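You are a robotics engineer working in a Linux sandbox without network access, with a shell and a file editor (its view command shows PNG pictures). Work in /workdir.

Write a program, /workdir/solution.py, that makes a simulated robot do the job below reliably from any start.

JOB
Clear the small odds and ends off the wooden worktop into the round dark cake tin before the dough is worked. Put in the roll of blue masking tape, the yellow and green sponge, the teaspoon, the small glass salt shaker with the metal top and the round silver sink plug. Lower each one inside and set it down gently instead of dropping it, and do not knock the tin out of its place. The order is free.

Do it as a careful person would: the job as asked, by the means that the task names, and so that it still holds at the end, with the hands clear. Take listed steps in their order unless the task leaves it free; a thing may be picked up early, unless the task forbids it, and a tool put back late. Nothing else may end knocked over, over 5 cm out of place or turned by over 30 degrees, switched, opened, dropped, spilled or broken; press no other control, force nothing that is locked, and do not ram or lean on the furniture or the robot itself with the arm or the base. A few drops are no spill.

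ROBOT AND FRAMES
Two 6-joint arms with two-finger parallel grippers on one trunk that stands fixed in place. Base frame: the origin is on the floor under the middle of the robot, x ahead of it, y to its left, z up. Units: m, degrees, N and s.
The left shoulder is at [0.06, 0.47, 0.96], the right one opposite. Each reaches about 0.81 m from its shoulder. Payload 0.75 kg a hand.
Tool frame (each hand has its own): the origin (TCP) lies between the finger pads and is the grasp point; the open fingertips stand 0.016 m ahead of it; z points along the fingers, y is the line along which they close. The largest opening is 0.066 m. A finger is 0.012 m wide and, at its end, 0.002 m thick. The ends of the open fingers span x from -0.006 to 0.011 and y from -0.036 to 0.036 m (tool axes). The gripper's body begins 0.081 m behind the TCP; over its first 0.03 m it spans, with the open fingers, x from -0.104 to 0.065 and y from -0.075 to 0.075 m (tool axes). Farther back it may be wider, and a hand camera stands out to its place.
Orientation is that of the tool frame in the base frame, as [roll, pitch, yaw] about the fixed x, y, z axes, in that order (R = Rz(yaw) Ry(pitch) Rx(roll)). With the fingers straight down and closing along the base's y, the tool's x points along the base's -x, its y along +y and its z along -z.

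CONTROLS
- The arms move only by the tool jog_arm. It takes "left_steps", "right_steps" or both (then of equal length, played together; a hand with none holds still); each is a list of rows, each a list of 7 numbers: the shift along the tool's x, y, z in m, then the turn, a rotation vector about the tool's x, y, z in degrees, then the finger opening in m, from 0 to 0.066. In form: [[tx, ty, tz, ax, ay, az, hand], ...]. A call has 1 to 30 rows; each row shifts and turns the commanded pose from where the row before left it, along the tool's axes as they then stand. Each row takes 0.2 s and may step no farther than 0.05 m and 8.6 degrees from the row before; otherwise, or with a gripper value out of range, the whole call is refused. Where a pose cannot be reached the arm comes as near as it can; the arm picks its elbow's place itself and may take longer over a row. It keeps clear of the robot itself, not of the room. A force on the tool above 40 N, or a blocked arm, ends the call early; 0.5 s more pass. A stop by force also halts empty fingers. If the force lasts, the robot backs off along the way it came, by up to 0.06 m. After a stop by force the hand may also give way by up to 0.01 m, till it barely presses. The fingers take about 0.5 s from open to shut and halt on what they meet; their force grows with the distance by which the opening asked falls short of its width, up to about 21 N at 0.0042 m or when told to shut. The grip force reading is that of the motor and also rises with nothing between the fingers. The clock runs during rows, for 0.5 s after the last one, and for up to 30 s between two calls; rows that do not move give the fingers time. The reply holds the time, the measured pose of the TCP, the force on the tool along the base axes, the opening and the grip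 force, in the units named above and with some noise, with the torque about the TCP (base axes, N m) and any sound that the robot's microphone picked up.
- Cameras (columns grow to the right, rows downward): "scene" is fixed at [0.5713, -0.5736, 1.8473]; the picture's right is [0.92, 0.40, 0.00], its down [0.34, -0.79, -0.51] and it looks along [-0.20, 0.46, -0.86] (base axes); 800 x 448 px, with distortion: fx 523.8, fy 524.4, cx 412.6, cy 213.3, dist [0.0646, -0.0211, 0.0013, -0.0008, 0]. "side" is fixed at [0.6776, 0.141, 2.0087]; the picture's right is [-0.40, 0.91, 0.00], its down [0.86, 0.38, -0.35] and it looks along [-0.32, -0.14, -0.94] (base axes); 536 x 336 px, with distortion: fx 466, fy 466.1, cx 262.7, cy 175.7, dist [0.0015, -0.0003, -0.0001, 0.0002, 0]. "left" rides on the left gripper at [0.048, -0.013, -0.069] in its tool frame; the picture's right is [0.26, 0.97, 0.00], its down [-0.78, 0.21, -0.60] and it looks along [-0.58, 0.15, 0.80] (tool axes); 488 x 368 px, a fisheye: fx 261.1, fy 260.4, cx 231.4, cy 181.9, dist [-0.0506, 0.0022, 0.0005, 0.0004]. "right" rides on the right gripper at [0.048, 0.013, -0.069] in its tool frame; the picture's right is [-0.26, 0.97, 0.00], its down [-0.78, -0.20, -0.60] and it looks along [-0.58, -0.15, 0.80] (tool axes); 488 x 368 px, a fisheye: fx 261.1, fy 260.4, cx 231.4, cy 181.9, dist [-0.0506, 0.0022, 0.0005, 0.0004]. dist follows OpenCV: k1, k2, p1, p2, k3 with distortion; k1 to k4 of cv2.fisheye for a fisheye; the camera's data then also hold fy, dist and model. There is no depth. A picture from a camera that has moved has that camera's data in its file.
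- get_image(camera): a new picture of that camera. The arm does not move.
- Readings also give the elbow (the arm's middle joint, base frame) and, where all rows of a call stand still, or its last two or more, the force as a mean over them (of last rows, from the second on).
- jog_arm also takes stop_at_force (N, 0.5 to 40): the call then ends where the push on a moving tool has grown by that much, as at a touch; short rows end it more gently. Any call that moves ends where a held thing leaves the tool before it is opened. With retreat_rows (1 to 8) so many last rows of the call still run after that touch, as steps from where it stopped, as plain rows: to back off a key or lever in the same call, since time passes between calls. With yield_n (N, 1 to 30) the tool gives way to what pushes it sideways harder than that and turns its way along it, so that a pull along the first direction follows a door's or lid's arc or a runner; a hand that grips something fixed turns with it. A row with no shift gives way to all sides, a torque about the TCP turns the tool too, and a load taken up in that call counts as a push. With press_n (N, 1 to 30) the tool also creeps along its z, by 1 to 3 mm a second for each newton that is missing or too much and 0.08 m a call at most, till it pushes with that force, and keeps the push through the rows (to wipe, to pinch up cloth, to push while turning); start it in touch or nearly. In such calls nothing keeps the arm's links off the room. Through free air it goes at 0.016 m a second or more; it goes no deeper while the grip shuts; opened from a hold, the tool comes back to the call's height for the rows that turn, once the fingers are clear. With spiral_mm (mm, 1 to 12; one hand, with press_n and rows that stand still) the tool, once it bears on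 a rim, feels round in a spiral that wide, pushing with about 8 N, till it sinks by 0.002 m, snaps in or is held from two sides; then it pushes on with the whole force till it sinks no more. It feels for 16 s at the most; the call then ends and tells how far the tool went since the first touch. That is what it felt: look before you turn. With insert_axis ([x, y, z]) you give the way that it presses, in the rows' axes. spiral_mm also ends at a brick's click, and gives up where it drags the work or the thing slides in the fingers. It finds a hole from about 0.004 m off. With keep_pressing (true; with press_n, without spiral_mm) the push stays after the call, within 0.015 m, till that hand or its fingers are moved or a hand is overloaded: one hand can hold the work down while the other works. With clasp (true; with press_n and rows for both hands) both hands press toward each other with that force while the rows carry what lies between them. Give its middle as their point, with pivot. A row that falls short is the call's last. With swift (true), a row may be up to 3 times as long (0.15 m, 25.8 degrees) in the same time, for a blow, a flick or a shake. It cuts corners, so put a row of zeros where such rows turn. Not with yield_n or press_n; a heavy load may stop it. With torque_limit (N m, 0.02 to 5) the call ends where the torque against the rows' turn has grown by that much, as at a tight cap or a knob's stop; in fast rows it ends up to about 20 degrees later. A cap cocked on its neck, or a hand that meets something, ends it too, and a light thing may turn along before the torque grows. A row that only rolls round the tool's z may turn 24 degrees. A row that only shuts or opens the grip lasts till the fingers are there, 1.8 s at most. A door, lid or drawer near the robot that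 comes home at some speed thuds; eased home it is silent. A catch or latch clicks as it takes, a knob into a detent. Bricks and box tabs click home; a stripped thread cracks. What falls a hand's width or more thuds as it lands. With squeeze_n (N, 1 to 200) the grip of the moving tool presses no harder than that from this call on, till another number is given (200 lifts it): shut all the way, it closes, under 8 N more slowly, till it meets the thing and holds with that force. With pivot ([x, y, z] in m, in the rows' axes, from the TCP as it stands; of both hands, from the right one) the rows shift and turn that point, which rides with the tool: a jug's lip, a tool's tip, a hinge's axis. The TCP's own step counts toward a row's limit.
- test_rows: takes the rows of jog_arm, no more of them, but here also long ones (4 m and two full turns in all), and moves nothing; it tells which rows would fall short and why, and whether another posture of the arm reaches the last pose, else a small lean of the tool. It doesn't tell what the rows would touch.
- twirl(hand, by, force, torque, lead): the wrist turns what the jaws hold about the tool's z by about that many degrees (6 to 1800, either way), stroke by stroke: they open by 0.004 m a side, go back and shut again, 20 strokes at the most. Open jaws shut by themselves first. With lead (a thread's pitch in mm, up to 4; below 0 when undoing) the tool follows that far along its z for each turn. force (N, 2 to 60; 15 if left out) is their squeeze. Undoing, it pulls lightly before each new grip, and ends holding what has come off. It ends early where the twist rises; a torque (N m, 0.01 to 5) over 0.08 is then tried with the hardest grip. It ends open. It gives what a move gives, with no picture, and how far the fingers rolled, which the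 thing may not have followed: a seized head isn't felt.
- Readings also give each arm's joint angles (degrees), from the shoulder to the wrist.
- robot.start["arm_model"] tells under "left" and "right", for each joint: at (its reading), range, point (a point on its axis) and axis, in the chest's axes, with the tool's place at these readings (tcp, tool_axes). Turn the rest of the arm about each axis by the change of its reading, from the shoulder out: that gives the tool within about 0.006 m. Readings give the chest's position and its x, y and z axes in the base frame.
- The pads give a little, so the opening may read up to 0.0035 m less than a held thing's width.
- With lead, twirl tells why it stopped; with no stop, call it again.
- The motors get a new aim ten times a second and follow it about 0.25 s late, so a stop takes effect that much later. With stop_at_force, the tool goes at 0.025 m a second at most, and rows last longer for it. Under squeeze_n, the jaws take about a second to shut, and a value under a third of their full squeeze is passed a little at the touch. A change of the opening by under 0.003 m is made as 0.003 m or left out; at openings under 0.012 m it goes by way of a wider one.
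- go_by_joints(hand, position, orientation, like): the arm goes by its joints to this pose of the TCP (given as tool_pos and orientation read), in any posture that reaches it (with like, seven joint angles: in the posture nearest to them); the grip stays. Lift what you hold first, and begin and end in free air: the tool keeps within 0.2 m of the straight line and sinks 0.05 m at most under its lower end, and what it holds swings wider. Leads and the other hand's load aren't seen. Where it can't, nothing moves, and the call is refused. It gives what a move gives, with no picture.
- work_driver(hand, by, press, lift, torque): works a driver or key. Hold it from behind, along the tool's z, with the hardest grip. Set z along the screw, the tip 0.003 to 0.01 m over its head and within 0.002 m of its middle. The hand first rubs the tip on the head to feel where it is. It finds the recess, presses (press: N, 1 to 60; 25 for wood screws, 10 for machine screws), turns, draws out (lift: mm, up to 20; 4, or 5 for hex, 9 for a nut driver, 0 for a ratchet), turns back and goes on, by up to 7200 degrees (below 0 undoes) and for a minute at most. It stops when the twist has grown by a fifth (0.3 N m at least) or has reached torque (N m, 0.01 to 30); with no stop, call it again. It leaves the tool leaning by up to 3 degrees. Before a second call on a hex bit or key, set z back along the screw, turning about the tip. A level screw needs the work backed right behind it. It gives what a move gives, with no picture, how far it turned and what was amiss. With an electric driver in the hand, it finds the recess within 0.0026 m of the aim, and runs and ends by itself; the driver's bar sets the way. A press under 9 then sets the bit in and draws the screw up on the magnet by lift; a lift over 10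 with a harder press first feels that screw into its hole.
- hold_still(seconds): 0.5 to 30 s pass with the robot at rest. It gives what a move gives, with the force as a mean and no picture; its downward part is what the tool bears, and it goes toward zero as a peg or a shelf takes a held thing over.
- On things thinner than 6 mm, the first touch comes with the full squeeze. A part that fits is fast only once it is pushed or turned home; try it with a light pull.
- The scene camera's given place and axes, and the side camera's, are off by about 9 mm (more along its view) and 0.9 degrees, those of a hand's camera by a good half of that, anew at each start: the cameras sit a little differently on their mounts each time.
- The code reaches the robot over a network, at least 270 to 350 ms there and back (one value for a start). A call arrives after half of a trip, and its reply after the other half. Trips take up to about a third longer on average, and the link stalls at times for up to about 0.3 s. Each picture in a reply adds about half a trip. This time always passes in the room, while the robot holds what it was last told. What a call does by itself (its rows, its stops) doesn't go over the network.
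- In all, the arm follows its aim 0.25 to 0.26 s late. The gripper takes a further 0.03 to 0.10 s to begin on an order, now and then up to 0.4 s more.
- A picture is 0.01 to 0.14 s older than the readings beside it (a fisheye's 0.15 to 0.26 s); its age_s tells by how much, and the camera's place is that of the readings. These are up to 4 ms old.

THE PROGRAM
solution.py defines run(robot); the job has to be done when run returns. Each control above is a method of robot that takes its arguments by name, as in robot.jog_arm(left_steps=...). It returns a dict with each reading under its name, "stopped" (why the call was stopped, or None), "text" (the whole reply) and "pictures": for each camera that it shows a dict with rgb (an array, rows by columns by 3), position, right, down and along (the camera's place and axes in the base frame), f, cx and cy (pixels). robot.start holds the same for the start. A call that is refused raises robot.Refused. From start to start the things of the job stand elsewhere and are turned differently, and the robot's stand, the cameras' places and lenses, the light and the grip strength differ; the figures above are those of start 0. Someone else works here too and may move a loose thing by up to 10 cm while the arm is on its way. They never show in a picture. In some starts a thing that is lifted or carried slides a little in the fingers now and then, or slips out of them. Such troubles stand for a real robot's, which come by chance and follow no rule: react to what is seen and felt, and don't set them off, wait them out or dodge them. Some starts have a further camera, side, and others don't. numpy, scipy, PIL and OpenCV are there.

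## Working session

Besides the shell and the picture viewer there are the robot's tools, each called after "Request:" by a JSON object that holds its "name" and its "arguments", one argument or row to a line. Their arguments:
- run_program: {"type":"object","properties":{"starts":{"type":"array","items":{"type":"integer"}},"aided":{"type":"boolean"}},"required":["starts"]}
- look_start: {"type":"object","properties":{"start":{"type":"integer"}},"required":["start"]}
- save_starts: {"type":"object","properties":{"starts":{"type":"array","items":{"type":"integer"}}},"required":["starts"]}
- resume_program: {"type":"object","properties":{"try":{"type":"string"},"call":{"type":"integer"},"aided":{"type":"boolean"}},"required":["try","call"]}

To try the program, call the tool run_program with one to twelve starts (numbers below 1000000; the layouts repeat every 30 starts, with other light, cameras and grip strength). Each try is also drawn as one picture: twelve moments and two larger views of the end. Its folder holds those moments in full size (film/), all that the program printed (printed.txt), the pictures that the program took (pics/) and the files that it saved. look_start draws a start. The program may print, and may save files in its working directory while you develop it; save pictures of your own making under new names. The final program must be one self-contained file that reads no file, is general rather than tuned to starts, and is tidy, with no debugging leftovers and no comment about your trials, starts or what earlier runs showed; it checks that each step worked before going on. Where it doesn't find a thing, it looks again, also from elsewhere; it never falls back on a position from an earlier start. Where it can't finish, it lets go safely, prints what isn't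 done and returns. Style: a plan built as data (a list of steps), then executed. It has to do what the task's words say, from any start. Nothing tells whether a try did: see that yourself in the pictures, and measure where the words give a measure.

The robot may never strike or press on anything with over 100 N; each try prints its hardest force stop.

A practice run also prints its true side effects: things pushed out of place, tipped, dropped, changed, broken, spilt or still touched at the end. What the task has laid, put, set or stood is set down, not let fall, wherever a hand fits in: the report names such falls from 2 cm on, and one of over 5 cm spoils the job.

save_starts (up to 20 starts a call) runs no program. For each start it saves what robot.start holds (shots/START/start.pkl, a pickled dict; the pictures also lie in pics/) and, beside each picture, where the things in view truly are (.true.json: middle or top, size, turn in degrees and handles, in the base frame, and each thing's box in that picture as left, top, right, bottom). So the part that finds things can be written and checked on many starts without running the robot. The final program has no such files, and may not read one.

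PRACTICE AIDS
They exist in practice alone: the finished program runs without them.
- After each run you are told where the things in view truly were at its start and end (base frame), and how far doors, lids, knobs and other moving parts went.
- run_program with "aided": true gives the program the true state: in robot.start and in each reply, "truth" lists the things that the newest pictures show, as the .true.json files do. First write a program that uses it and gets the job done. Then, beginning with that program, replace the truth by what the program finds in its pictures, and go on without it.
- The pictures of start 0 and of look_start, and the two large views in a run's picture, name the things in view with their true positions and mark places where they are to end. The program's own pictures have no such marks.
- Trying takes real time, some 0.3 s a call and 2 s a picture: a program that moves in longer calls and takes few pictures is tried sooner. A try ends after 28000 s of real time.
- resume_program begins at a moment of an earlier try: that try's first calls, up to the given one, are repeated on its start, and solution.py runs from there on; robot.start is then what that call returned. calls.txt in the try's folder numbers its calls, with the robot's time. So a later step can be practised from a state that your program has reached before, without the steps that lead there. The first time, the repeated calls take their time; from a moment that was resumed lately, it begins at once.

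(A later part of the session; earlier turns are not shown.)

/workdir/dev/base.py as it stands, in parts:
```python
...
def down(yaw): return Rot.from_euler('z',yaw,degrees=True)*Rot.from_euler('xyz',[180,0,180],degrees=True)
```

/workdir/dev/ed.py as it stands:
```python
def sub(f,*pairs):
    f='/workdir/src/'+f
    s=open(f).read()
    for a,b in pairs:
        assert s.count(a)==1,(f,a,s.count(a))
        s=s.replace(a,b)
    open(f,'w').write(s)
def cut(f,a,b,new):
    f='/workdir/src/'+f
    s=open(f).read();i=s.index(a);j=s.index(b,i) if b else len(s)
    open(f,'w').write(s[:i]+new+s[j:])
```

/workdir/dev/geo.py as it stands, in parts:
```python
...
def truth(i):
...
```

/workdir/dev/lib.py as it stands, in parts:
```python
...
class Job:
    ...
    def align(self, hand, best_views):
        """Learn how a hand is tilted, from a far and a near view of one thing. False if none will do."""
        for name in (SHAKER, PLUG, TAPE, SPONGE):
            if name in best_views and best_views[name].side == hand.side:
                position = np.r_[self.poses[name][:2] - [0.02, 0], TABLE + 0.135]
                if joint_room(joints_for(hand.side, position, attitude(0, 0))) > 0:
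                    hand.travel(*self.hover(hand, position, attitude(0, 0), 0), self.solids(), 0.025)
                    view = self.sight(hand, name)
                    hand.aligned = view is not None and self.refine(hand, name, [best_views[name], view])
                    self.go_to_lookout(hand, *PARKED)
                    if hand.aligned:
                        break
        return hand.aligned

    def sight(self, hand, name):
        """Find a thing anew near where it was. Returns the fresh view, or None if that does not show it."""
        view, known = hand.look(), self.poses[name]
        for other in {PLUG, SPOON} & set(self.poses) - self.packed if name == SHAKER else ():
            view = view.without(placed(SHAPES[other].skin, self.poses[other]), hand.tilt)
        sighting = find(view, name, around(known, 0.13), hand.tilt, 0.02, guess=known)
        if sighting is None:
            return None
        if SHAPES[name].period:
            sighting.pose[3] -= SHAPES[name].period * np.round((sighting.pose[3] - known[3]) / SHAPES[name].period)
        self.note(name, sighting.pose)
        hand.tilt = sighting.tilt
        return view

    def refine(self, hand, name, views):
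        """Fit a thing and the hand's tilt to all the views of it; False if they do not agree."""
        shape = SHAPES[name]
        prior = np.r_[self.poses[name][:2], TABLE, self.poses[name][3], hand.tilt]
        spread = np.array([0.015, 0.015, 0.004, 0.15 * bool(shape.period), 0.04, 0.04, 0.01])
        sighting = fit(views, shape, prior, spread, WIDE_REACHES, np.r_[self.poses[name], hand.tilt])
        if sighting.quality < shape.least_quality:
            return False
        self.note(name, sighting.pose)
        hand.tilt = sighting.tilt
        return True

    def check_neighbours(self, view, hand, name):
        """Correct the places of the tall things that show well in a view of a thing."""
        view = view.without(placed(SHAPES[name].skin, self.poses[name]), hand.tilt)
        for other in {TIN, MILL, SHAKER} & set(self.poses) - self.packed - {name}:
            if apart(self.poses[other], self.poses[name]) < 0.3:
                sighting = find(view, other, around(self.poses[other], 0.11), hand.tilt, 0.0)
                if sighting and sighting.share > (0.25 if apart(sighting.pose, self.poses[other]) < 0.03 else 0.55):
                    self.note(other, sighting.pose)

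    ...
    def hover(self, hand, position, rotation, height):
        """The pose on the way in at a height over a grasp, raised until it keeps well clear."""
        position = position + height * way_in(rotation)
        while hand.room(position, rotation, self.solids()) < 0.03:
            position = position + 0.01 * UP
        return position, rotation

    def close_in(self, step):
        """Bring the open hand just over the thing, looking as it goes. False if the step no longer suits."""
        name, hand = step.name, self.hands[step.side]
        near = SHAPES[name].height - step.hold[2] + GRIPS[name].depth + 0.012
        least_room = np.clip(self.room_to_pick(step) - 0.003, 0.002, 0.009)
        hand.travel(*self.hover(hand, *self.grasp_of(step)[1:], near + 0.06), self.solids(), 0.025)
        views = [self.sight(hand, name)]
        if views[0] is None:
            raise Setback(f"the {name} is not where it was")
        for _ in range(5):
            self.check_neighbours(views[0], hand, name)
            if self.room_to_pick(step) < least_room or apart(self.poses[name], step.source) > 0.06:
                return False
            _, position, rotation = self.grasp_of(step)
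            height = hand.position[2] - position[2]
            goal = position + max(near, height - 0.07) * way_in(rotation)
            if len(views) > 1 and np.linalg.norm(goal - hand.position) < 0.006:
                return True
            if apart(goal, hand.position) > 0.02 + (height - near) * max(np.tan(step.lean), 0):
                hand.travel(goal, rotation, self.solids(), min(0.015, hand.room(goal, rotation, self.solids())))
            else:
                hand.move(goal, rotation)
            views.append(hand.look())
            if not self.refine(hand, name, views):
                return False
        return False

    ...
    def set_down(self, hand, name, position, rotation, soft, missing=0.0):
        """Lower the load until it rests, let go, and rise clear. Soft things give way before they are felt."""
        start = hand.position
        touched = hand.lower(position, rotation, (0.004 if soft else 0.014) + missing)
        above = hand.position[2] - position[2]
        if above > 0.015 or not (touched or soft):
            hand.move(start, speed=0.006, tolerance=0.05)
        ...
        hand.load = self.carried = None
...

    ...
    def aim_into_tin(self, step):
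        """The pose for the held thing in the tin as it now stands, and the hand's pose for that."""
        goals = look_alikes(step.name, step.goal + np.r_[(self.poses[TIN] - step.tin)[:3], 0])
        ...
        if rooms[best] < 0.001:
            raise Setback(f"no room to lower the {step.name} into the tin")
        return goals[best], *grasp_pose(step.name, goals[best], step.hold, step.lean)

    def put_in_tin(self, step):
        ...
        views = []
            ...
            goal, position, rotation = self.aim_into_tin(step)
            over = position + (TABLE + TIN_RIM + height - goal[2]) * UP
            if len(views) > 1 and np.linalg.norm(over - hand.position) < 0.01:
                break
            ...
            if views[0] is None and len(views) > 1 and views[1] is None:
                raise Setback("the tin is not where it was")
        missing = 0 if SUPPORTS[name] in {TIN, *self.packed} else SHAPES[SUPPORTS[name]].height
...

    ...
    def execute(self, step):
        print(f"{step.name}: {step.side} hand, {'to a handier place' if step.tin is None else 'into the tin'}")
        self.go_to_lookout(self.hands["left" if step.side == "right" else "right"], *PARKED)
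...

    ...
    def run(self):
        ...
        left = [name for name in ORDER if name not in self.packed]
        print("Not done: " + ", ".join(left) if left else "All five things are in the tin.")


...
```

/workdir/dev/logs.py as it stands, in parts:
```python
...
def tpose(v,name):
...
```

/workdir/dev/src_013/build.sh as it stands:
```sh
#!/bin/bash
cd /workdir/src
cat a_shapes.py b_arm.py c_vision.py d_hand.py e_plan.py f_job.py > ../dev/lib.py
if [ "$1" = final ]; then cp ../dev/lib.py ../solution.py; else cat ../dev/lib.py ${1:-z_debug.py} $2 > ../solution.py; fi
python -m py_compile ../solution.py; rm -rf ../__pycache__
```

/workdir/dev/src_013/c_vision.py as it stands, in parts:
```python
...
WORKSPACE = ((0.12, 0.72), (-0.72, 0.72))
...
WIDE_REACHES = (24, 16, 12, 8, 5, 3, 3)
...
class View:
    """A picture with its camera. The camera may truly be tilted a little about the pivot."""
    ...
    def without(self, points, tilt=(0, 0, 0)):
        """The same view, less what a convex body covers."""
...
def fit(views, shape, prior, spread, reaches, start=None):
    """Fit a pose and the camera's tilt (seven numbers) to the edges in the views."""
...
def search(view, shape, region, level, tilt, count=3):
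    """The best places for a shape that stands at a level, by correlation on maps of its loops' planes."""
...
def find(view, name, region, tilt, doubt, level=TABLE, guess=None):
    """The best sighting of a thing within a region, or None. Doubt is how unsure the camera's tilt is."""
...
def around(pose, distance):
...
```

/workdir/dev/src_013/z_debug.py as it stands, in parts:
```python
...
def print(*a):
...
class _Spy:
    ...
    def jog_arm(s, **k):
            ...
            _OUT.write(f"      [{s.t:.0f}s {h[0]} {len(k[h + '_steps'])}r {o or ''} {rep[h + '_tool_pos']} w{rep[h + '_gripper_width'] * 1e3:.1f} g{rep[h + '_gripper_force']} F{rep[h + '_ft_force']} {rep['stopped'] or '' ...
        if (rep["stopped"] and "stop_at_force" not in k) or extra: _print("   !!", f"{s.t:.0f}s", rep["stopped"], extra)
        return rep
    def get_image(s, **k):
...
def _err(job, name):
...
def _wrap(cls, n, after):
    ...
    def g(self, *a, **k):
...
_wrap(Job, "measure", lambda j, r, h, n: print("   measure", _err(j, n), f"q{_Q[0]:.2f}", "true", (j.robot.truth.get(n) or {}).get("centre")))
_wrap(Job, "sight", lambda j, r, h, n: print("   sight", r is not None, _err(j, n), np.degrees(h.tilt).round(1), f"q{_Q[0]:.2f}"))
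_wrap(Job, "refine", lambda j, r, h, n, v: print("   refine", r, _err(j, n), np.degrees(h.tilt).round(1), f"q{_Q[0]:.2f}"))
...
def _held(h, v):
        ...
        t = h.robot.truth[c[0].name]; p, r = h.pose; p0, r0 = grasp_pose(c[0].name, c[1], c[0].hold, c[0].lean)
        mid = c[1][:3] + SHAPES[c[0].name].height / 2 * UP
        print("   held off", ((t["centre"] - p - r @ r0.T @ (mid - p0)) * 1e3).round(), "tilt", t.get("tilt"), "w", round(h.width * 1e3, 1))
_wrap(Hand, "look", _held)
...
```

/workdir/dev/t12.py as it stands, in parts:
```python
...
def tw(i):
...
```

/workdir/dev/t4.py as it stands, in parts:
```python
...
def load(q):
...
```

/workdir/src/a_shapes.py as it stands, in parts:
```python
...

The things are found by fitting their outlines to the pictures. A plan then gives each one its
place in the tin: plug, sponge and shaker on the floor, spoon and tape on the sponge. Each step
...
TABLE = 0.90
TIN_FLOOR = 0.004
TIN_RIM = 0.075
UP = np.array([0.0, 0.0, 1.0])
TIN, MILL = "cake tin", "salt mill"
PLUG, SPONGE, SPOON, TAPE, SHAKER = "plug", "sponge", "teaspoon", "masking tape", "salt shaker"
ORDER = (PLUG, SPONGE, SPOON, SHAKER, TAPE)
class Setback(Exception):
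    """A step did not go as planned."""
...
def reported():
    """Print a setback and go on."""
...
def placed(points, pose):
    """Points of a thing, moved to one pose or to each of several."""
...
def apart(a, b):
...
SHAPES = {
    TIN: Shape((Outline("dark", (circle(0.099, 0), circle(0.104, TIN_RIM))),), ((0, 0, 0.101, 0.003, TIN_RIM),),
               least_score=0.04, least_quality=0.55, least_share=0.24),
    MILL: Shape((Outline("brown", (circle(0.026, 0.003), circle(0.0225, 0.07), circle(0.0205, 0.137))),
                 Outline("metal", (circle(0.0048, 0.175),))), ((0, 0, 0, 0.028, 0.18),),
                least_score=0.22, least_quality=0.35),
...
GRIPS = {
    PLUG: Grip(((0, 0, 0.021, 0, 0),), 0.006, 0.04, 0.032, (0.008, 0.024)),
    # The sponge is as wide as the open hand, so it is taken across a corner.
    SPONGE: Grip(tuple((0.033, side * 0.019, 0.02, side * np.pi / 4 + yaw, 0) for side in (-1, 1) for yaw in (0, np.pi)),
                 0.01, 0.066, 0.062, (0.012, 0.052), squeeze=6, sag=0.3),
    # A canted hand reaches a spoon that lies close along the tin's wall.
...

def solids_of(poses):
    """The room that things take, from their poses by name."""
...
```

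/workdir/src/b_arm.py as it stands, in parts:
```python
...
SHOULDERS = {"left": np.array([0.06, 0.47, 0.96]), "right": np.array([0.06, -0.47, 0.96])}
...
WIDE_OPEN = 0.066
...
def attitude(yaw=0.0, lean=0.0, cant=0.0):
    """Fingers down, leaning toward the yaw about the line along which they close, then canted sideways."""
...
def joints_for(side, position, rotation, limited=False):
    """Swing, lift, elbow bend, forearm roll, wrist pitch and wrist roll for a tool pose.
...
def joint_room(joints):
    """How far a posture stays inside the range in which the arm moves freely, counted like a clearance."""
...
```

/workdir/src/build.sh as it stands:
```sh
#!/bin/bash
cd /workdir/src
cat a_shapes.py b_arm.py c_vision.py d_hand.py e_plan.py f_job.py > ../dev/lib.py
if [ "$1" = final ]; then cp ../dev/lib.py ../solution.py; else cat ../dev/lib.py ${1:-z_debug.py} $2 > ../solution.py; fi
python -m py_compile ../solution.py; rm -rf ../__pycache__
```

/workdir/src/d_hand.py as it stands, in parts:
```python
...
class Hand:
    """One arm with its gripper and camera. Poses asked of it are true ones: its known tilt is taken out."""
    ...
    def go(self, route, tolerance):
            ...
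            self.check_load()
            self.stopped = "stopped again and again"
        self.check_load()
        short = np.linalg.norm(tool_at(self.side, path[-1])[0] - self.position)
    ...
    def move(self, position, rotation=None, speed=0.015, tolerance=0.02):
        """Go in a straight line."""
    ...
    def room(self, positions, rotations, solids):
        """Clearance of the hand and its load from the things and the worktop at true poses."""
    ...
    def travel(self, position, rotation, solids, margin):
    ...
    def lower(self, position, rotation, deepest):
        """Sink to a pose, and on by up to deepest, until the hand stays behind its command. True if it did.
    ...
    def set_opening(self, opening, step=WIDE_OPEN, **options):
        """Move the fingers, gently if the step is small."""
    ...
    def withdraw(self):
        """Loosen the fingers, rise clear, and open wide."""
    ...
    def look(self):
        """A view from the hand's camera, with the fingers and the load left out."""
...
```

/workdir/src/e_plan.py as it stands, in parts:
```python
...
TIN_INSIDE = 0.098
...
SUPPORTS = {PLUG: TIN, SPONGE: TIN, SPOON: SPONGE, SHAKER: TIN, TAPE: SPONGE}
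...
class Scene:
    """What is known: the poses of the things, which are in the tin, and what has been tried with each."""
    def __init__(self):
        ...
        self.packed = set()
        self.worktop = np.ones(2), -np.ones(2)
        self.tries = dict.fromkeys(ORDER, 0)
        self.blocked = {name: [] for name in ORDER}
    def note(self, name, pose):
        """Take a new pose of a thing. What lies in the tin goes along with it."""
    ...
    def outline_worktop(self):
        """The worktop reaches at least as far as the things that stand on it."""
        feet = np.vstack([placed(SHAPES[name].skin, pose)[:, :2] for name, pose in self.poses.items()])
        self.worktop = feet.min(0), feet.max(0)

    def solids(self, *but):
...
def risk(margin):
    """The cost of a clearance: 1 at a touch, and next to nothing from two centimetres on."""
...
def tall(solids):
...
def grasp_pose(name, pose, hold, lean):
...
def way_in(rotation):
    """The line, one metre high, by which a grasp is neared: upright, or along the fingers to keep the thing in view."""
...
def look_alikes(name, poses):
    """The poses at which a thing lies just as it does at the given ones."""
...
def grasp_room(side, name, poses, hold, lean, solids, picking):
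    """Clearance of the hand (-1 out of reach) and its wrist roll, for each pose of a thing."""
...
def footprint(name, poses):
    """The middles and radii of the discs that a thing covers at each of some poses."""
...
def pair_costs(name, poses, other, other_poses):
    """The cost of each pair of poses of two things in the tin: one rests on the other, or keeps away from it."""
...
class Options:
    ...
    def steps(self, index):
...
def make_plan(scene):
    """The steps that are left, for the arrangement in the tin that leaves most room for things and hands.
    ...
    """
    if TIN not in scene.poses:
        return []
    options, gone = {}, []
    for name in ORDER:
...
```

```bash
cd /workdir/src; cat > /tmp/e2.py <<'E'
from ed import *
cut('a_shapes.py','def solids_of',None,'')
sub('d_hand.py',('''            self.stopped = "stopped again and again"
''',''))
E
PYTHONPATH=../dev python /tmp/e2.py
cat > f_job.py <<'E'
# ---------------------------------------------------------------- the job

LOOKOUT_ROWS = ((0.29, (0.14, 0.26, 0.38, 0.5)), (0.36, (0.17, 0.31, 0.44, 0.56)), (0.23, (0.08, 0.22, 0.37, 0.53)))
LOOKOUT_Z = 1.16
PARKED = (0.29, 0.5)
LEAST_SUPPORT = 0.3
MOST_ROUNDS = 14


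class Job:
    """Looks at the worktop, plans, and carries out the steps."""

    def __init__(self, robot):
        self.robot = robot
        self.hands = {side: Hand(robot, side) for side in SHOULDERS}
        self.scene = Scene()
        self.poses, self.packed = self.scene.poses, self.scene.packed
        self.sweeps = 0
        self.carried = None
        self.lost = {}

    # -- looking

    def go_to_lookout(self, hand, x, outward):
        position = np.array([x, np.copysign(outward, SHOULDERS[hand.side][1]), LOOKOUT_Z])
        if np.linalg.norm(hand.position - position) > 0.02:
            hand.travel(position, attitude(), self.scene.solids(), 0.02)

    def sweep(self):
        """Views of the worktop from all cameras, each time from another row of places."""
        x, row = LOOKOUT_ROWS[self.sweeps % len(LOOKOUT_ROWS)]
        self.sweeps += 1
        views = []
        for hand in sorted(self.hands.values(), key=lambda hand: abs(hand.position[1])):
            for outward in row:
                self.go_to_lookout(hand, x, outward)
                views.append(hand.look())
        return views + [View(self.robot.get_image(camera=camera)["pictures"][camera])
                        for camera in self.robot.start["pictures"] if camera not in self.hands]

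    def survey(self):
        """Note what lies on the worktop, and look from further places as long as something is missing."""
        views = []
        for _ in LOOKOUT_ROWS:
            views += self.sweep()
            best_views = self.interpret(views)
            for name in set(ORDER) - set(best_views) - self.packed:
                self.poses.pop(name, None)
            if len(self.poses) == len(SHAPES):
                break
        if TIN not in self.poses:
            raise Setback("the tin is not to be seen")
        if [hand for hand in self.hands.values() if not hand.aligned and self.align(hand, best_views)]:
            self.interpret(views)
        for name, pose in self.lost.items():
            if name not in self.poses and apart(pose, self.poses[TIN]) < TIN_INSIDE + 0.02:
                print(f"The {name} slipped over the tin and is not on the worktop, so it is taken to lie inside.")
                self.poses[name] = pose
                self.packed.add(name)
        self.lost.clear()

    def interpret(self, views):
        """Note each thing outside the tin where most sightings agree. Returns the view that shows each one best."""
        views, best_views = list(views), {}
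        for name in (TIN, MILL, TAPE, SPONGE, PLUG, SPOON, SHAKER):
            found = {index: sighting for index, view in enumerate(views) if (sighting := self.spot(view, name))}
            weights = {index: found[index].share ** 2 * (1 if views[index].side else 0.3) for index in found}
            groups = [[i for i in found if apart(found[i].pose, found[index].pose) < 0.045] for index in found]
            group = max(groups, key=lambda group: sum(map(weights.get, group)), default=[])
            if sum(map(weights.get, group)) < LEAST_SUPPORT:
                continue
            best = max(group, key=weights.get)
            middle = np.average([found[i].pose[:2] for i in group], axis=0, weights=[weights[i] ** 2 for i in group])
            self.scene.note(name, np.r_[middle, TABLE, found[best].pose[3]])
            self.packed.discard(name)
            best_views[name] = views[best]
            for index, view in enumerate(views):
                if index in group:
                    views[index] = view.without(placed(SHAPES[name].skin, found[index].pose), found[index].tilt)
                elif name == TIN and (not view.side or apart(view.origin, middle) < 0.4):
                    views[index] = view.without(placed(SHAPES[TIN].skin, self.poses[TIN]), self.tilt_of(view))
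        return best_views

    def tilt_of(self, view):
        return self.hands[view.side].tilt if view.side else np.zeros(3)

    def spot(self, view, name):
        """A sighting of a thing anywhere on the worktop, but not in the tin."""
        region = (WORKSPACE[0], around(view.origin, 0.25)[1]) if view.side else WORKSPACE
        sighting = find(view, name, region, self.tilt_of(view), 0.01 if view.side else 0.0)
        if sighting and name != TIN and TIN in self.poses and apart(sighting.pose, self.poses[TIN]) < TIN_INSIDE:
            return None
        return sighting

    def align(self, hand, best_views):
        """Learn how a hand is tilted, from a far and a near view of one thing. False if none will do."""
        for name in (SHAKER, PLUG, TAPE, SPONGE):
            if name in best_views and best_views[name].side == hand.side:
                position = np.r_[self.poses[name][:2] - [0.02, 0], TABLE + 0.135]
                if joint_room(joints_for(hand.side, position, attitude())) > 0:
                    hand.travel(*self.hover(hand, position, attitude(), 0), self.scene.solids(), 0.025)
                    view = self.sight(hand, name)
                    hand.aligned = view is not None and self.refine(hand, name, [best_views[name], view])
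                    self.go_to_lookout(hand, *PARKED)
                    if hand.aligned:
                        break
        return hand.aligned

    def sight(self, hand, name):
        """Find a thing anew near where it was. Returns the fresh view, or None if that does not show it."""
        view, known = hand.look(), self.poses[name]
        for other in {PLUG, SPOON} & set(self.poses) - self.packed if name == SHAKER else ():
            view = view.without(placed(SHAPES[other].skin, self.poses[other]), hand.tilt)
        sighting = find(view, name, around(known, 0.13), hand.tilt, 0.02, guess=known)
        if sighting is None:
            return None
        if SHAPES[name].period:
            sighting.pose[3] -= SHAPES[name].period * np.round((sighting.pose[3] - known[3]) / SHAPES[name].period)
        self.scene.note(name, sighting.pose)
        hand.tilt = sighting.tilt
        return view

    def refine(self, hand, name, views):
        """Fit a thing and the hand's tilt to all the views of it; False if they do not agree."""
        shape = SHAPES[name]
        prior = np.r_[self.poses[name][:2], TABLE, self.poses[name][3], hand.tilt]
        spread = np.array([0.015, 0.015, 0.004, 0.15 * bool(shape.period), 0.04, 0.04, 0.01])
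        sighting = fit(views, shape, prior, spread, WIDE_REACHES, np.r_[self.poses[name], hand.tilt])
        if sighting.quality < shape.least_quality:
            return False
        self.scene.note(name, sighting.pose)
        hand.tilt = sighting.tilt
        return True

    def check_neighbours(self, view, hand, name):
        """Correct the places of the tall things that show well in a view of a thing."""
        view = view.without(placed(SHAPES[name].skin, self.poses[name]), hand.tilt)
        for other in {TIN, MILL, SHAKER} & set(self.poses) - self.packed - {name}:
            if apart(self.poses[other], self.poses[name]) < 0.3:
                sighting = find(view, other, around(self.poses[other], 0.11), hand.tilt, 0.0)
                if sighting and sighting.share > (0.25 if apart(sighting.pose, self.poses[other]) < 0.03 else 0.55):
                    self.scene.note(other, sighting.pose)

    # -- picking up

    def grasp_of(self, step):
        """The thing's pose as it is now known, turned as the step takes it, and the hand's pose for that."""
        pose = self.poses[step.name].copy()
        period = SHAPES[step.name].period
        pose[3] = pose[3] + period * np.round((step.source[3] - pose[3]) / period) if period else step.source[3]
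        return pose, *grasp_pose(step.name, pose, step.hold, step.lean)

    def room_to_pick(self, step):
        poses, solids = self.grasp_of(step)[0][None], self.scene.solids(step.name)
        return grasp_room(step.side, step.name, poses, step.hold, step.lean, solids, True)[0][0]

    def hover(self, hand, position, rotation, height):
        """The pose on the way in at a height over a grasp, raised until it keeps well clear."""
        position = position + height * way_in(rotation)
        while hand.room(position, rotation, self.scene.solids()) < 0.03:
            position = position + 0.01 * UP
        return position, rotation

    def close_in(self, step):
        """Bring the open hand just over the thing, looking as it goes. False if the step no longer suits."""
        name, hand = step.name, self.hands[step.side]
        near = SHAPES[name].height - step.hold[2] + GRIPS[name].depth + 0.012
        least_room = np.clip(self.room_to_pick(step) - 0.003, 0.002, 0.009)
        hand.travel(*self.hover(hand, *self.grasp_of(step)[1:], near + 0.06), self.scene.solids(), 0.025)
        views = [self.sight(hand, name)]
        if views[0] is None:
            raise Setback(f"the {name} is not where it was")
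        for _ in range(5):
            self.check_neighbours(views[0], hand, name)
            if self.room_to_pick(step) < least_room or apart(self.poses[name], step.source) > 0.06:
                return False
            _, position, rotation = self.grasp_of(step)
            height, line, solids = hand.position[2] - position[2], way_in(rotation), self.scene.solids()
            goal = position + max(near, height - 0.07) * line
            if len(views) > 1 and np.linalg.norm(goal - hand.position) < 0.006:
                return True
            if apart(goal, hand.position) > 0.02 + (height - near) * np.hypot(*line[:2]):
                hand.travel(goal, rotation, solids, min(0.015, hand.room(goal, rotation, solids)))
            else:
                hand.move(goal, rotation)
            views.append(hand.look())
            if not self.refine(hand, name, views):
                return False
        return False

    def pick_up(self, step):
        """Close the fingers on the thing, check their opening, and lift it."""
        name, hand = step.name, self.hands[step.side]
        grip = GRIPS[name]
        pose, position, rotation = self.grasp_of(step)
        if grip.opening < WIDE_OPEN:
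            hand.set_opening(grip.opening)
        hand.move(position, rotation, speed=0.006, tolerance=0.012)
        if np.linalg.norm(hand.position - position) > 0.003:
            hand.move(position, rotation, tolerance=0.008)
        hand.set_opening(min(grip.widths[1], grip.opening), 0.007)
        hand.set_opening(0, squeeze_n=grip.squeeze)
        if not grip.widths[0] < hand.width < grip.widths[1]:
            raise Setback(f"the fingers shut to {hand.width * 1000:.1f} mm, not on the {name}")
        skin = placed(SHAPES[name].skin, pose) - position
        hanging = skin - grip.sag * np.linalg.norm(skin[:, :2], axis=1, keepdims=True) * UP
        hand.load, hand.least_width = np.vstack([skin, hanging]) @ rotation, grip.widths[0]
        self.carried = step, pose
        hand.move(hand.position + 0.03 * UP, speed=0.01)

    # -- setting down

    def set_down(self, hand, name, position, rotation, soft, above=0.015, below=0.0):
        """Lower the load until it rests, let go, and rise clear. Soft things give way before they are felt.

        If it finds no rest within so much above and below the expected height, it is lifted again: False.
        """
        start = hand.position
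        touched = hand.lower(position, rotation, (0.004 if soft else 0.014) + below)
        if hand.position[2] - position[2] > above or not (touched or soft):
            hand.move(start, speed=0.006, tolerance=0.05)
            return False
        hand.load = self.carried = None
        hand.set_opening(GRIPS[name].release, 0.004)
        hand.move(np.r_[hand.position[:2], start[2] + 0.01], speed=0.01, tolerance=0.05)
        hand.set_opening(WIDE_OPEN)
        return True

    def put_on_worktop(self, step, goal):
        name, hand = step.name, self.hands[step.side]
        position, rotation = grasp_pose(name, goal, step.hold, step.lean)
        hand.travel(position + 0.04 * UP, rotation, self.scene.solids(name), 0.02)
        if not self.set_down(hand, name, position, rotation, name == SPONGE):
            raise Setback(f"the {name} did not come to rest on the worktop")
        self.scene.note(name, goal)

    def aim_into_tin(self, step):
        """The pose for the held thing in the tin as it now stands, and the hand's pose for that."""
        goals = look_alikes(step.name, step.goal + np.r_[(self.poses[TIN] - step.tin)[:3], 0])
        solids = tall(self.scene.solids(step.name))
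        rooms = grasp_room(step.side, step.name, goals, step.hold, step.lean, solids, False)[0]
        best = np.argmin(risk(rooms) + 0.05 * (1 - np.cos(goals[:, 3] - step.goal[3])))
        if rooms[best] < 0.001:
            raise Setback(f"no room to lower the {step.name} into the tin")
        return goals[best], *grasp_pose(step.name, goals[best], step.hold, step.lean)

    def sight_tin(self, hand, name):
        """Find the tin from over it, or else from higher up and farther back."""
        over, rotation = hand.pose
        back = np.r_[rotation[:2, 0] * (rotation[2, 0] < 0), 0.5]
        for distance in (0.06, 0.12, None):
            if self.sight(hand, TIN):
                return
            if distance:
                hand.travel(over + distance * back, rotation, self.scene.solids(name), 0.02)
        raise Setback("the tin is not where it was")

    def put_in_tin(self, step):
        """Bring the held thing over its place, correcting by the tin's rim, and set it down."""
        name, hand = step.name, self.hands[step.side]
        for looks, height in enumerate((0.04, 0.012, 0.012, 0.012, 0.012)):
            goal, position, rotation = self.aim_into_tin(step)
            over = position + (TABLE + TIN_RIM + height - goal[2]) * UP
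            over[2] += max(0.0, self.shortfall(hand, name, over, rotation, height))
            if looks > 1 and np.linalg.norm(over - hand.position) < 0.01:
                break
            if looks and apart(over, hand.position) < 0.03:
                hand.move(over, rotation)
            else:
                hand.travel(over, rotation, self.scene.solids(name), 0.02)
            if looks:
                self.sight(hand, TIN)
            else:
                self.sight_tin(hand, name)
        support = SUPPORTS[name]
        above = 0.03 if self.scene.blocked[name] and name != SHAKER else 0.015
        below = 0.0 if support in {TIN, *self.packed} else SHAPES[support].height
        if not self.set_down(hand, name, position, rotation, SPONGE in (name, support), above, below):
            self.scene.blocked[name].append((goal - self.poses[TIN])[:2])
            raise Setback(f"the {name} did not come to rest at its place in the tin")
        self.poses[name] = goal
        self.packed.add(name)
        if name == SPONGE:
            self.measure(hand, name)

    def measure(self, hand, name):
        """Note where a thing just put in has come to lie."""
        pose = self.poses[name]
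        if sighting := find(hand.look(), name, around(pose, 0.03), hand.tilt, 0.0, pose[2], pose):
            self.scene.note(name, sighting.pose)

    def let_go(self):
        """Put back what is carried, or at least lower it until it rests, and bring the hands up open."""
        if self.carried:
            step, pose = self.carried
            hand = self.hands[step.side]
            if hand.load is not None:
                with reported():
                    self.put_on_worktop(step, pose)
            if hand.load is not None:
                with reported():
                    hand.lower(np.r_[hand.position[:2], TABLE + step.hold[2]], hand.pose[1], 0.01)
            elif self.carried:
                self.lost[step.name] = np.r_[hand.position[:2], TABLE + TIN_FLOOR, pose[3]]
            self.carried = None
        for hand in self.hands.values():
            with reported():
                hand.withdraw()

    # -- the steps

    def execute(self, step):
        print(f"{step.name}: {step.side} hand, {'to a handier place' if step.tin is None else 'into the tin'}")
        self.scene.tries[step.name] += 1
        self.go_to_lookout(self.hands["left" if step.side == "right" else "right"], *PARKED)
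        if self.close_in(step):
            self.pick_up(step)
            if step.tin is None:
                self.put_on_worktop(step, step.goal)
            else:
                self.put_in_tin(step)

    def run(self):
        """Look, plan and act, until a look shows nothing more to do. After each step the rest is planned anew."""
        for _ in range(MOST_ROUNDS):
            with reported():
                self.survey()
                self.scene.outline_worktop()
                plan = make_plan(self.scene)
                if not plan:
                    break
                while plan:
                    self.execute(plan[0])
                    plan = make_plan(self.scene)
            self.let_go()
        for hand in self.hands.values():
            with reported():
                self.go_to_lookout(hand, *PARKED)
        left = [name for name in ORDER if name not in self.packed]
        print("Not done: " + ", ".join(left) if left else "All five things are in the tin.")


def run(robot):
    Job(robot).run()
E
cat > /tmp/e3.py <<'E'
from ed import *
sub('e_plan.py',
('''        self.worktop = np.ones(2), -np.ones(2)
''','''        self.worktop = np.zeros((0, 2))
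'''),
('''        """The worktop reaches at least as far as the things that stand on it."""
        feet = np.vstack([placed(SHAPES[name].skin, pose)[:, :2] for name, pose in self.poses.items()])
        self.worktop = feet.min(0), feet.max(0)
''','''        """The worktop reaches at least as far as the things that have stood on it: its two corners."""
        feet = np.vstack([self.worktop, *(placed(SHAPES[name].skin, pose)[:, :2] for name, pose in self.poses.items())])
        self.worktop = np.array([feet.min(0), feet.max(0)])
'''),
('''    if TIN not in scene.poses:
        return []
''',''),
)
sub('f_job.py',('''            over[2] += max(0.0, self.shortfall(hand, name, over, rotation, height))
''',''),
('''            over = position + (TABLE + TIN_RIM + height - goal[2]) * UP
''','''            over = position + (top + height - goal[2]) * UP
'''),
('''        for looks, height in enumerate(''','''        top = max(self.poses[inside][2] + SHAPES[inside].height for inside in (TIN, *self.packed))
        for looks, height in enumerate('''),
)
E
PYTHONPATH=../dev python /tmp/e3.py; ./build.sh final; cat > ../dev/u7.py <<'E'
from t12 import *
for i in map(int,sys.argv[1:]):
    S=Scene();S.poses.update(tw(i));S.outline_worktop();t0=time.time();out=[];n=0
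    while (plan:=make_plan(S)) and n<9:
        m=plan[0];n+=1;S.tries[m.name]+=1
        pk=grasp_room(m.side,m.name,m.source[None],m.hold,m.lean,S.solids(m.name),True)[0].item()
        pt=grasp_room(m.side,m.name,m.goal[None],m.hold,m.lean,tall(S.solids(m.name)),False)[0].item()
        out.append(f'{m.name[-4:]} {m.side[0]}{np.degrees(m.lean):3.0f}{"c" if m.hold[4] else ""} {pk*1e3:2.0f}/{pt*1e3:2.0f}'+('' if m.tin is not None else f' ->'))
        S.poses[m.name]=m.goal
        if m.tin is not None: S.packed.add(m.name)
    P=S.poses;g=lambda a,b:-4*np.log(pair_costs(a,P[a][None],b,P[b][None]).item())
    wall=[(TIN_INSIDE-(np.linalg.norm(footprint(n,P[n][None])[0]-P[TIN][:2],axis=-1)+footprint(n,P[n][None])[1]).max())*1e3 for n in ORDER]
    print(i,'|'.join(out),'gap',*np.round([g(SPONGE,o) for o in (PLUG,SPOON,TAPE,SHAKER)]+[g(SHAKER,o) for o in (PLUG,SPOON,TAPE)]).astype(int),'wall',*np.round(wall).astype(int),'MISSING' if len(S.packed)<5 else '',round(time.time()-t0),flush=True)
E
cd ../dev; (python u7.py $(seq 0 14) > /tmp/a.txt & python u7.py $(seq 15 29) > /tmp/b.txt; wait); cat /tmp/a.txt /tmp/b.txt
```

```text
Still running in the background as job /tmp/bash_jobs.1000/1fd5866ee3ba (pid 4552).
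```

```bash
cat /tmp/a.txt /tmp/b.txt
```

```text
0 plug r-10 56/41 ->|plug l 45 35/17|onge r-30 51/ 6|poon l-10 18/27 ->|poon l-30 42/23|aker l 45 43/12|tape l-30 49/19 gap 10 26 26 15 16 59 12 wall 7 13 16 19 10  45
1 plug r 25 72/20|onge r 10 57/13|poon l-30 37/22|aker l 50 39/17|tape l-25 56/22 gap 12 26 16 18 17 58 14 wall 10 16 20 16 12  33
2 plug r-15 64/29|onge r  0 79/19|poon l-30 20/19|aker l-20 47/16|tape l-30 49/18 gap 16 16 16 19 16 45 14 wall 13 12 19 17 10  42
3 plug r-15 61/21|onge r  5 72/15|poon l-35 31/14|aker l-10 92/35 ->|aker r-30 28/19|tape l-10 89/58 ->|tape r 30 25/15 gap 14 26 16 23 21 44 12 wall 13 13 19 14 14  40
4 plug r-20 78/ 9|onge r 20 34/10|poon l-30 24/19|aker l 50 33/12|tape l-25 43/27 gap 14 16 16 20 21 34 12 wall 13 10 21 14 14  33
5 plug r 30 48/15|onge r-15 14/ 9|poon l 25 24/20|aker l-35 32/14|tape l 15 78/23 gap 12 16 16 18 17 58 14 wall 10 16 18 16 12  37
6 plug r 20 50/22|onge r -5 44/15|poon l-35 24/18|aker r 35 20/18|tape l-30 33/22 gap 14 16 16 23 21 50 12 wall 13 13 19 14 14  33
7 plug r 25 57/15|onge r-15 53/10|poon l 15 25/20|aker l-35 61/18|tape l-15 37/26 gap 16 26 16 19 16 59 14 wall 13 12 19 17 10  42
8 plug r-15 87/29|onge r -5 59/20|poon l-35 32/18|aker r 35 26/18|tape l-30 44/18 gap 12 26 16 17 12 56 15 wall 14 16 20 14 12  46
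9 plug r 30 60/15|onge r-15 30/10|poon l 25 19/19|aker l-35 57/14|tape l 15 78/22 gap 12 16 16 18 17 58 14 wall 10 16 18 16 12  37
10 plug r-15 60/18|onge r  5 43/14|poon l-15c 15/35 ->|poon r 20 22/27|aker l-10 48/28 ->|aker r-30 36/19|tape l-40 25/15 gap 14 26 16 23 21 44 12 wall 13 13 19 14 14  56
11 plug r-15 65/29|onge r  0 40/19|poon l 30 17/17|aker l-30 44/13|tape l-35 27/10 gap 16 16 16 19 16 31 14 wall 13 12 18 17 10  45
12 plug r-15 75/28|onge r  0 44/19|poon l-40 20/14|aker l-30 68/13|tape l-35 38/10 gap 16 16 16 19 16 43 14 wall 13 12 18 17 10  32
13 plug r 20 47/22|onge r  5 35/19|poon l-30  9/21|aker l-20 73/14|tape l-30 49/18 gap 12 26 16 18 17 38 14 wall 10 16 19 16 12  39
15 plug r 20 61/23|onge r  0 73/15|poon l 25 31/20|aker l 50 52/17|tape l-30 49/18 gap 14 26 16 23 21 44 12 wall 13 13 19 14 14  32
16 plug r-15 89/20|onge r  5 74/15|poon l 20 49/27|aker r 35 28/18|tape l-25 61/20 gap 14 26 16 23 21 44 12 wall 13 13 19 14 14  37
17 plug r-15 63/29|onge r -5 28/15|poon l-20 48/23|aker l 45 34/17|tape l-25 61/22 gap 14 26 16 23 21 44 12 wall 13 13 19 14 14  38
18 plug r-15 26/29|onge r  0 80/15|poon r-40 12/14|aker l-10 51/24 ->|aker r-20 31/20|tape l-40 25/12 gap 14 16 16 23 21 62 12 wall 13 13 21 14 14  42
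19 plug r-15 73/20|onge r  5 69/15|poon l-30 44/21|aker r-35 16/18|tape l-35 38/15 gap 14 16 16 23 21 50 12 wall 13 13 19 14 14  33
20 plug r-15 32/28|onge r  5 53/20|poon r 25  5/25|aker r 40 26/18|tape l-40 25/10 gap 12 26 16 17 12 56 15 wall 14 16 20 14 12  41
21 plug r 25 66/20|onge r-10 75/13|poon l-25 11/17|aker l 50 28/13|tape l-25 31/19 gap 12 16 16 18 17 57 14 wall 10 16 19 16 12  30
22 plug r-15 29/29|onge r -5 43/17|poon l-40 20/11|aker r-20 25/16|tape l-40 25/15 gap 15 16 12 19 18 50 17 wall 13 17 20 10 14  44
23 plug r 25 48/19|onge r-10 82/11|poon l-30 41/22|aker l 50 53/11|tape l-30 49/18 gap 12 16 16 18 17 57 14 wall 10 16 19 16 12  28
24 plug r 25 72/20|onge r-10 30/13|poon l-30 20/20|aker l 50 68/13|tape l-25 44/19 gap 12 26 16 18 17 61 14 wall 10 16 17 16 12  28
25 plug r 25 71/16|onge r-15 58/11|poon l-20 28/22|aker l 50 54/21|tape l-25 57/20 gap 16 16 16 19 16 58 14 wall 13 12 17 17 10  27
26 plug r-15 53/29|onge r  0 40/15|poon l-15 23/28 ->|poon r-10 16/23|aker l-10 53/27 ->|aker r-20 30/20|tape l-40 25/10 gap 14 26 16 23 21 44 12 wall 13 13 19 14 14  67
27 plug r-10 36/33 ->|plug l 45 23/17|onge r-30 33/ 6|poon l-30 38/23|aker l 45 31/12|tape l-30 49/19 gap 10 26 26 15 16 59 12 wall 7 13 16 19 10  35
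28 plug r 35 44/ 9|onge r-20 28/ 7|poon l-10 48/37|aker l-30 86/19|tape l  0 90/25 gap 12 26 16 17 26 56 15 wall 10 16 20 14 12  41
29 plug r-10 42/51 ->|plug l 25 14/25|onge r-20 57/ 7|poon l  5 43/32|aker l-25 75/16|tape l -5 88/22 gap 10 26 26 15 16 59 12 wall 14 17 19 13 12  59
```

```bash
cd /workdir/src; cat /tmp/a.txt | tail -1; cat > /tmp/e4.py <<'E'
from ed import *
sub('z_debug.py',
('''_wrap(Job, "sight",''','''_wrap(Hand, "lower", lambda h, r, p, *a: print(f"  lowered {(h.position[2] - p[2]) * 1e3:+.1f} {r} xy {((h.position - p)[:2] * 1e3).round()}"))
def _after(j, r, s):
    h = j.hands[s.side]; h.look(); print("   placed", " | ".join(_err(j, n) + f" t{(j.robot.truth.get(n) or {}).get('tilt')}" for n in (TIN, *[n for n in ORDER if n in j.packed])))
_wrap(Job, "put_in_tin", _after)
_wrap(Job, "sight",'''),
('''        mid = c[1][:3] + SHAPES[c[0].name].height / 2 * UP
''','''        mid = placed(np.array([[-0.012 * (c[0].name == SPOON), 0, SHAPES[c[0].name].height / 2]]), c[1])[0]
'''),
('''if (rep["stopped"] and "stop_at_force" not in k) or extra: _print("   !!", f"{s.t:.0f}s", rep["stopped"], extra)''',
 '''if rep["stopped"] or extra: _print("   !!", f"{s.t:.0f}s", (rep["stopped"] or "")[:90], str(extra)[:90])'''),
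)
E
PYTHONPATH=../dev python /tmp/e4.py; ./build.sh; cat > ../dev/w7.py <<'E'
from logs import *
import geo
class R: pass
# replay every sweep of a run through interpret, with what was packed then
for run in sys.argv[1:]:
    log=pickle.load(open(f'/workdir/runs/{run}/log.pkl','rb'))
    L=looks(run);k=0;i=0;ev=[e for e in log if e[0] in('look','fixed')]
    for n,e in enumerate(ev):
        if e[0]=='look': k+=1
        elif ev[n-1][0]=='look':
            views=L[k-8:k]+[View(f[1]) for f in ev[n:n+2] if f[0]=='fixed'];v=L[k-1]
            r=R();r.start=geo.start(0);j=Job(r);t0=time.time()
            for w in views[:8]: j.hands[w.side].tilt=w.tilt
            j.poses.update({a:v.poses[a] for a in v.packed|({TIN}&set(v.poses))});j.packed|=v.packed
            j.interpret(views)
            print(run,k,{n[-5:]:('in' if n in j.packed else 'OUT!' if n in v.packed else round(apart(j.poses[n],tpose(v,n))*1e3) if n in j.poses else None) for n in (MILL,*ORDER)},round(time.time()-t0),flush=True)
E
cd ../dev; (python w7.py 013_start3 013_start10 013_start14 > /tmp/a.txt 2>&1 & python w7.py 013_start26 013_start2 013_start13 > /tmp/b.txt 2>&1; wait); cat /tmp/a.txt /tmp/b.txt
```

```text
14 plug r 25 49/25|onge r -5 32/16|poon l 10 29/10 ->|poon l-40 20/ 6|aker r 40 26/18|tape l-40 25/10 gap 12 26 16 17 12 48 15 wall 14 16 12 14 12  40
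013_start3 8 {' mill': 6, 'plug': 6, 'ponge': 8, 'spoon': 11, 'haker': 8, ' tape': 7} 14
013_start3 31 {' mill': 2, 'plug': 'in', 'ponge': 'in', 'spoon': 10, 'haker': 9, ' tape': 6} 13
013_start3 56 {' mill': 17, 'plug': 'in', 'ponge': 'in', 'spoon': 'in', 'haker': None, ' tape': 'in'} 12
013_start10 8 {' mill': None, 'plug': 6, 'ponge': 9, 'spoon': 16, 'haker': 18, ' tape': 13} 12
013_start10 20 {' mill': None, 'plug': 1, 'ponge': 2, 'spoon': 6, 'haker': 7, ' tape': 8} 12
013_start10 30 {' mill': 6, 'plug': None, 'ponge': 7, 'spoon': 7, 'haker': 11, ' tape': 3} 12
013_start10 50 {' mill': 5, 'plug': 8, 'ponge': 'in', 'spoon': 9, 'haker': 9, ' tape': 14} 12
013_start14 8 {' mill': 18, 'plug': 15, 'ponge': 11, 'spoon': 7, 'haker': 15, ' tape': 10} 11
013_start14 42 {' mill': None, 'plug': 'in', 'ponge': 'in', 'spoon': 'in', 'haker': 2, ' tape': 'in'} 13
013_start26 8 {' mill': None, 'plug': 21, 'ponge': 18, 'spoon': None, 'haker': 12, ' tape': 10} 13
013_start26 27 {' mill': 9, 'plug': 'in', 'ponge': 9, 'spoon': 5, 'haker': 10, ' tape': 8} 13
013_start26 46 {' mill': None, 'plug': 'in', 'ponge': 'in', 'spoon': 9, 'haker': 4, ' tape': 5} 12
013_start26 58 {' mill': None, 'plug': 'in', 'ponge': 'in', 'spoon': 10, 'haker': 10, ' tape': 5} 12
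013_start26 70 {' mill': 13, 'plug': 'in', 'ponge': 'in', 'spoon': 14, 'haker': 11, ' tape': 8} 13
013_start26 92 {' mill': None, 'plug': 'in', 'ponge': 'in', 'spoon': 8, 'haker': None, ' tape': 'in'} 12
013_start2 8 {' mill': 12, 'plug': 1, 'ponge': 17, 'spoon': 14, 'haker': 26, ' tape': 14} 12
013_start2 21 {' mill': 15, 'plug': 18, 'ponge': 5, 'spoon': 16, 'haker': 8, ' tape': 13} 11
013_start2 56 {' mill': 16, 'plug': 'in', 'ponge': 'in', 'spoon': 'in', 'haker': 13, ' tape': 'in'} 13
013_start13 8 {' mill': 7, 'plug': 12, 'ponge': 7, 'spoon': 13, 'haker': 10, ' tape': 11} 12
013_start13 33 {' mill': 4, 'plug': 'in', 'ponge': 'in', 'spoon': 4, 'haker': 4, ' tape': 4} 12
```

```bash
cd /workdir/dev; cat > y5.py <<'E'
from logs import *
import os
for run in sorted(os.listdir('/workdir/runs')):
    if run[:3]!='013': continue
    log=pickle.load(open(f'/workdir/runs/{run}/log.pkl','rb'))
    L=looks(run);k=0;ev=[e for e in log if e[0] in('look','fixed')]
    for n,e in enumerate(ev):
        if e[0]=='look': k+=1
        elif ev[n-1][0]=='look':
            views=L[k-8:k]+[View(f[1]) for f in ev[n:n+2] if f[0]=='fixed'];t=ev[n][2][MILL]['centre'];T=[];F=[]
            for v in views:
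                reg=(WORKSPACE[0],around(v.origin,.25)[1]) if v.side else WORKSPACE;d=.01 if v.side else 0;tilt=v.tilt if v.side else np.zeros(3)
                for s,p in search(v,SHAPES[MILL],reg,TABLE,tilt):
                    if s<.12: continue
                    r=fit([v],SHAPES[MILL],np.r_[p,tilt],np.array([.01,.01,.004,0,d,d,d/2]),(9,6,4,3,3))
                    (T if apart(r.pose,t)<.045 else F).append(((v.side or 'f')[0],round(s,2),round(r.quality,2),round(r.share,2)))
            print(run[4:],k,'T',*T,'F',*sorted(F,key=lambda f:-f[3])[:2],flush=True)
E
nohup python y5.py > /tmp/y5.txt 2>&1 &
```

```text
(no output)
```

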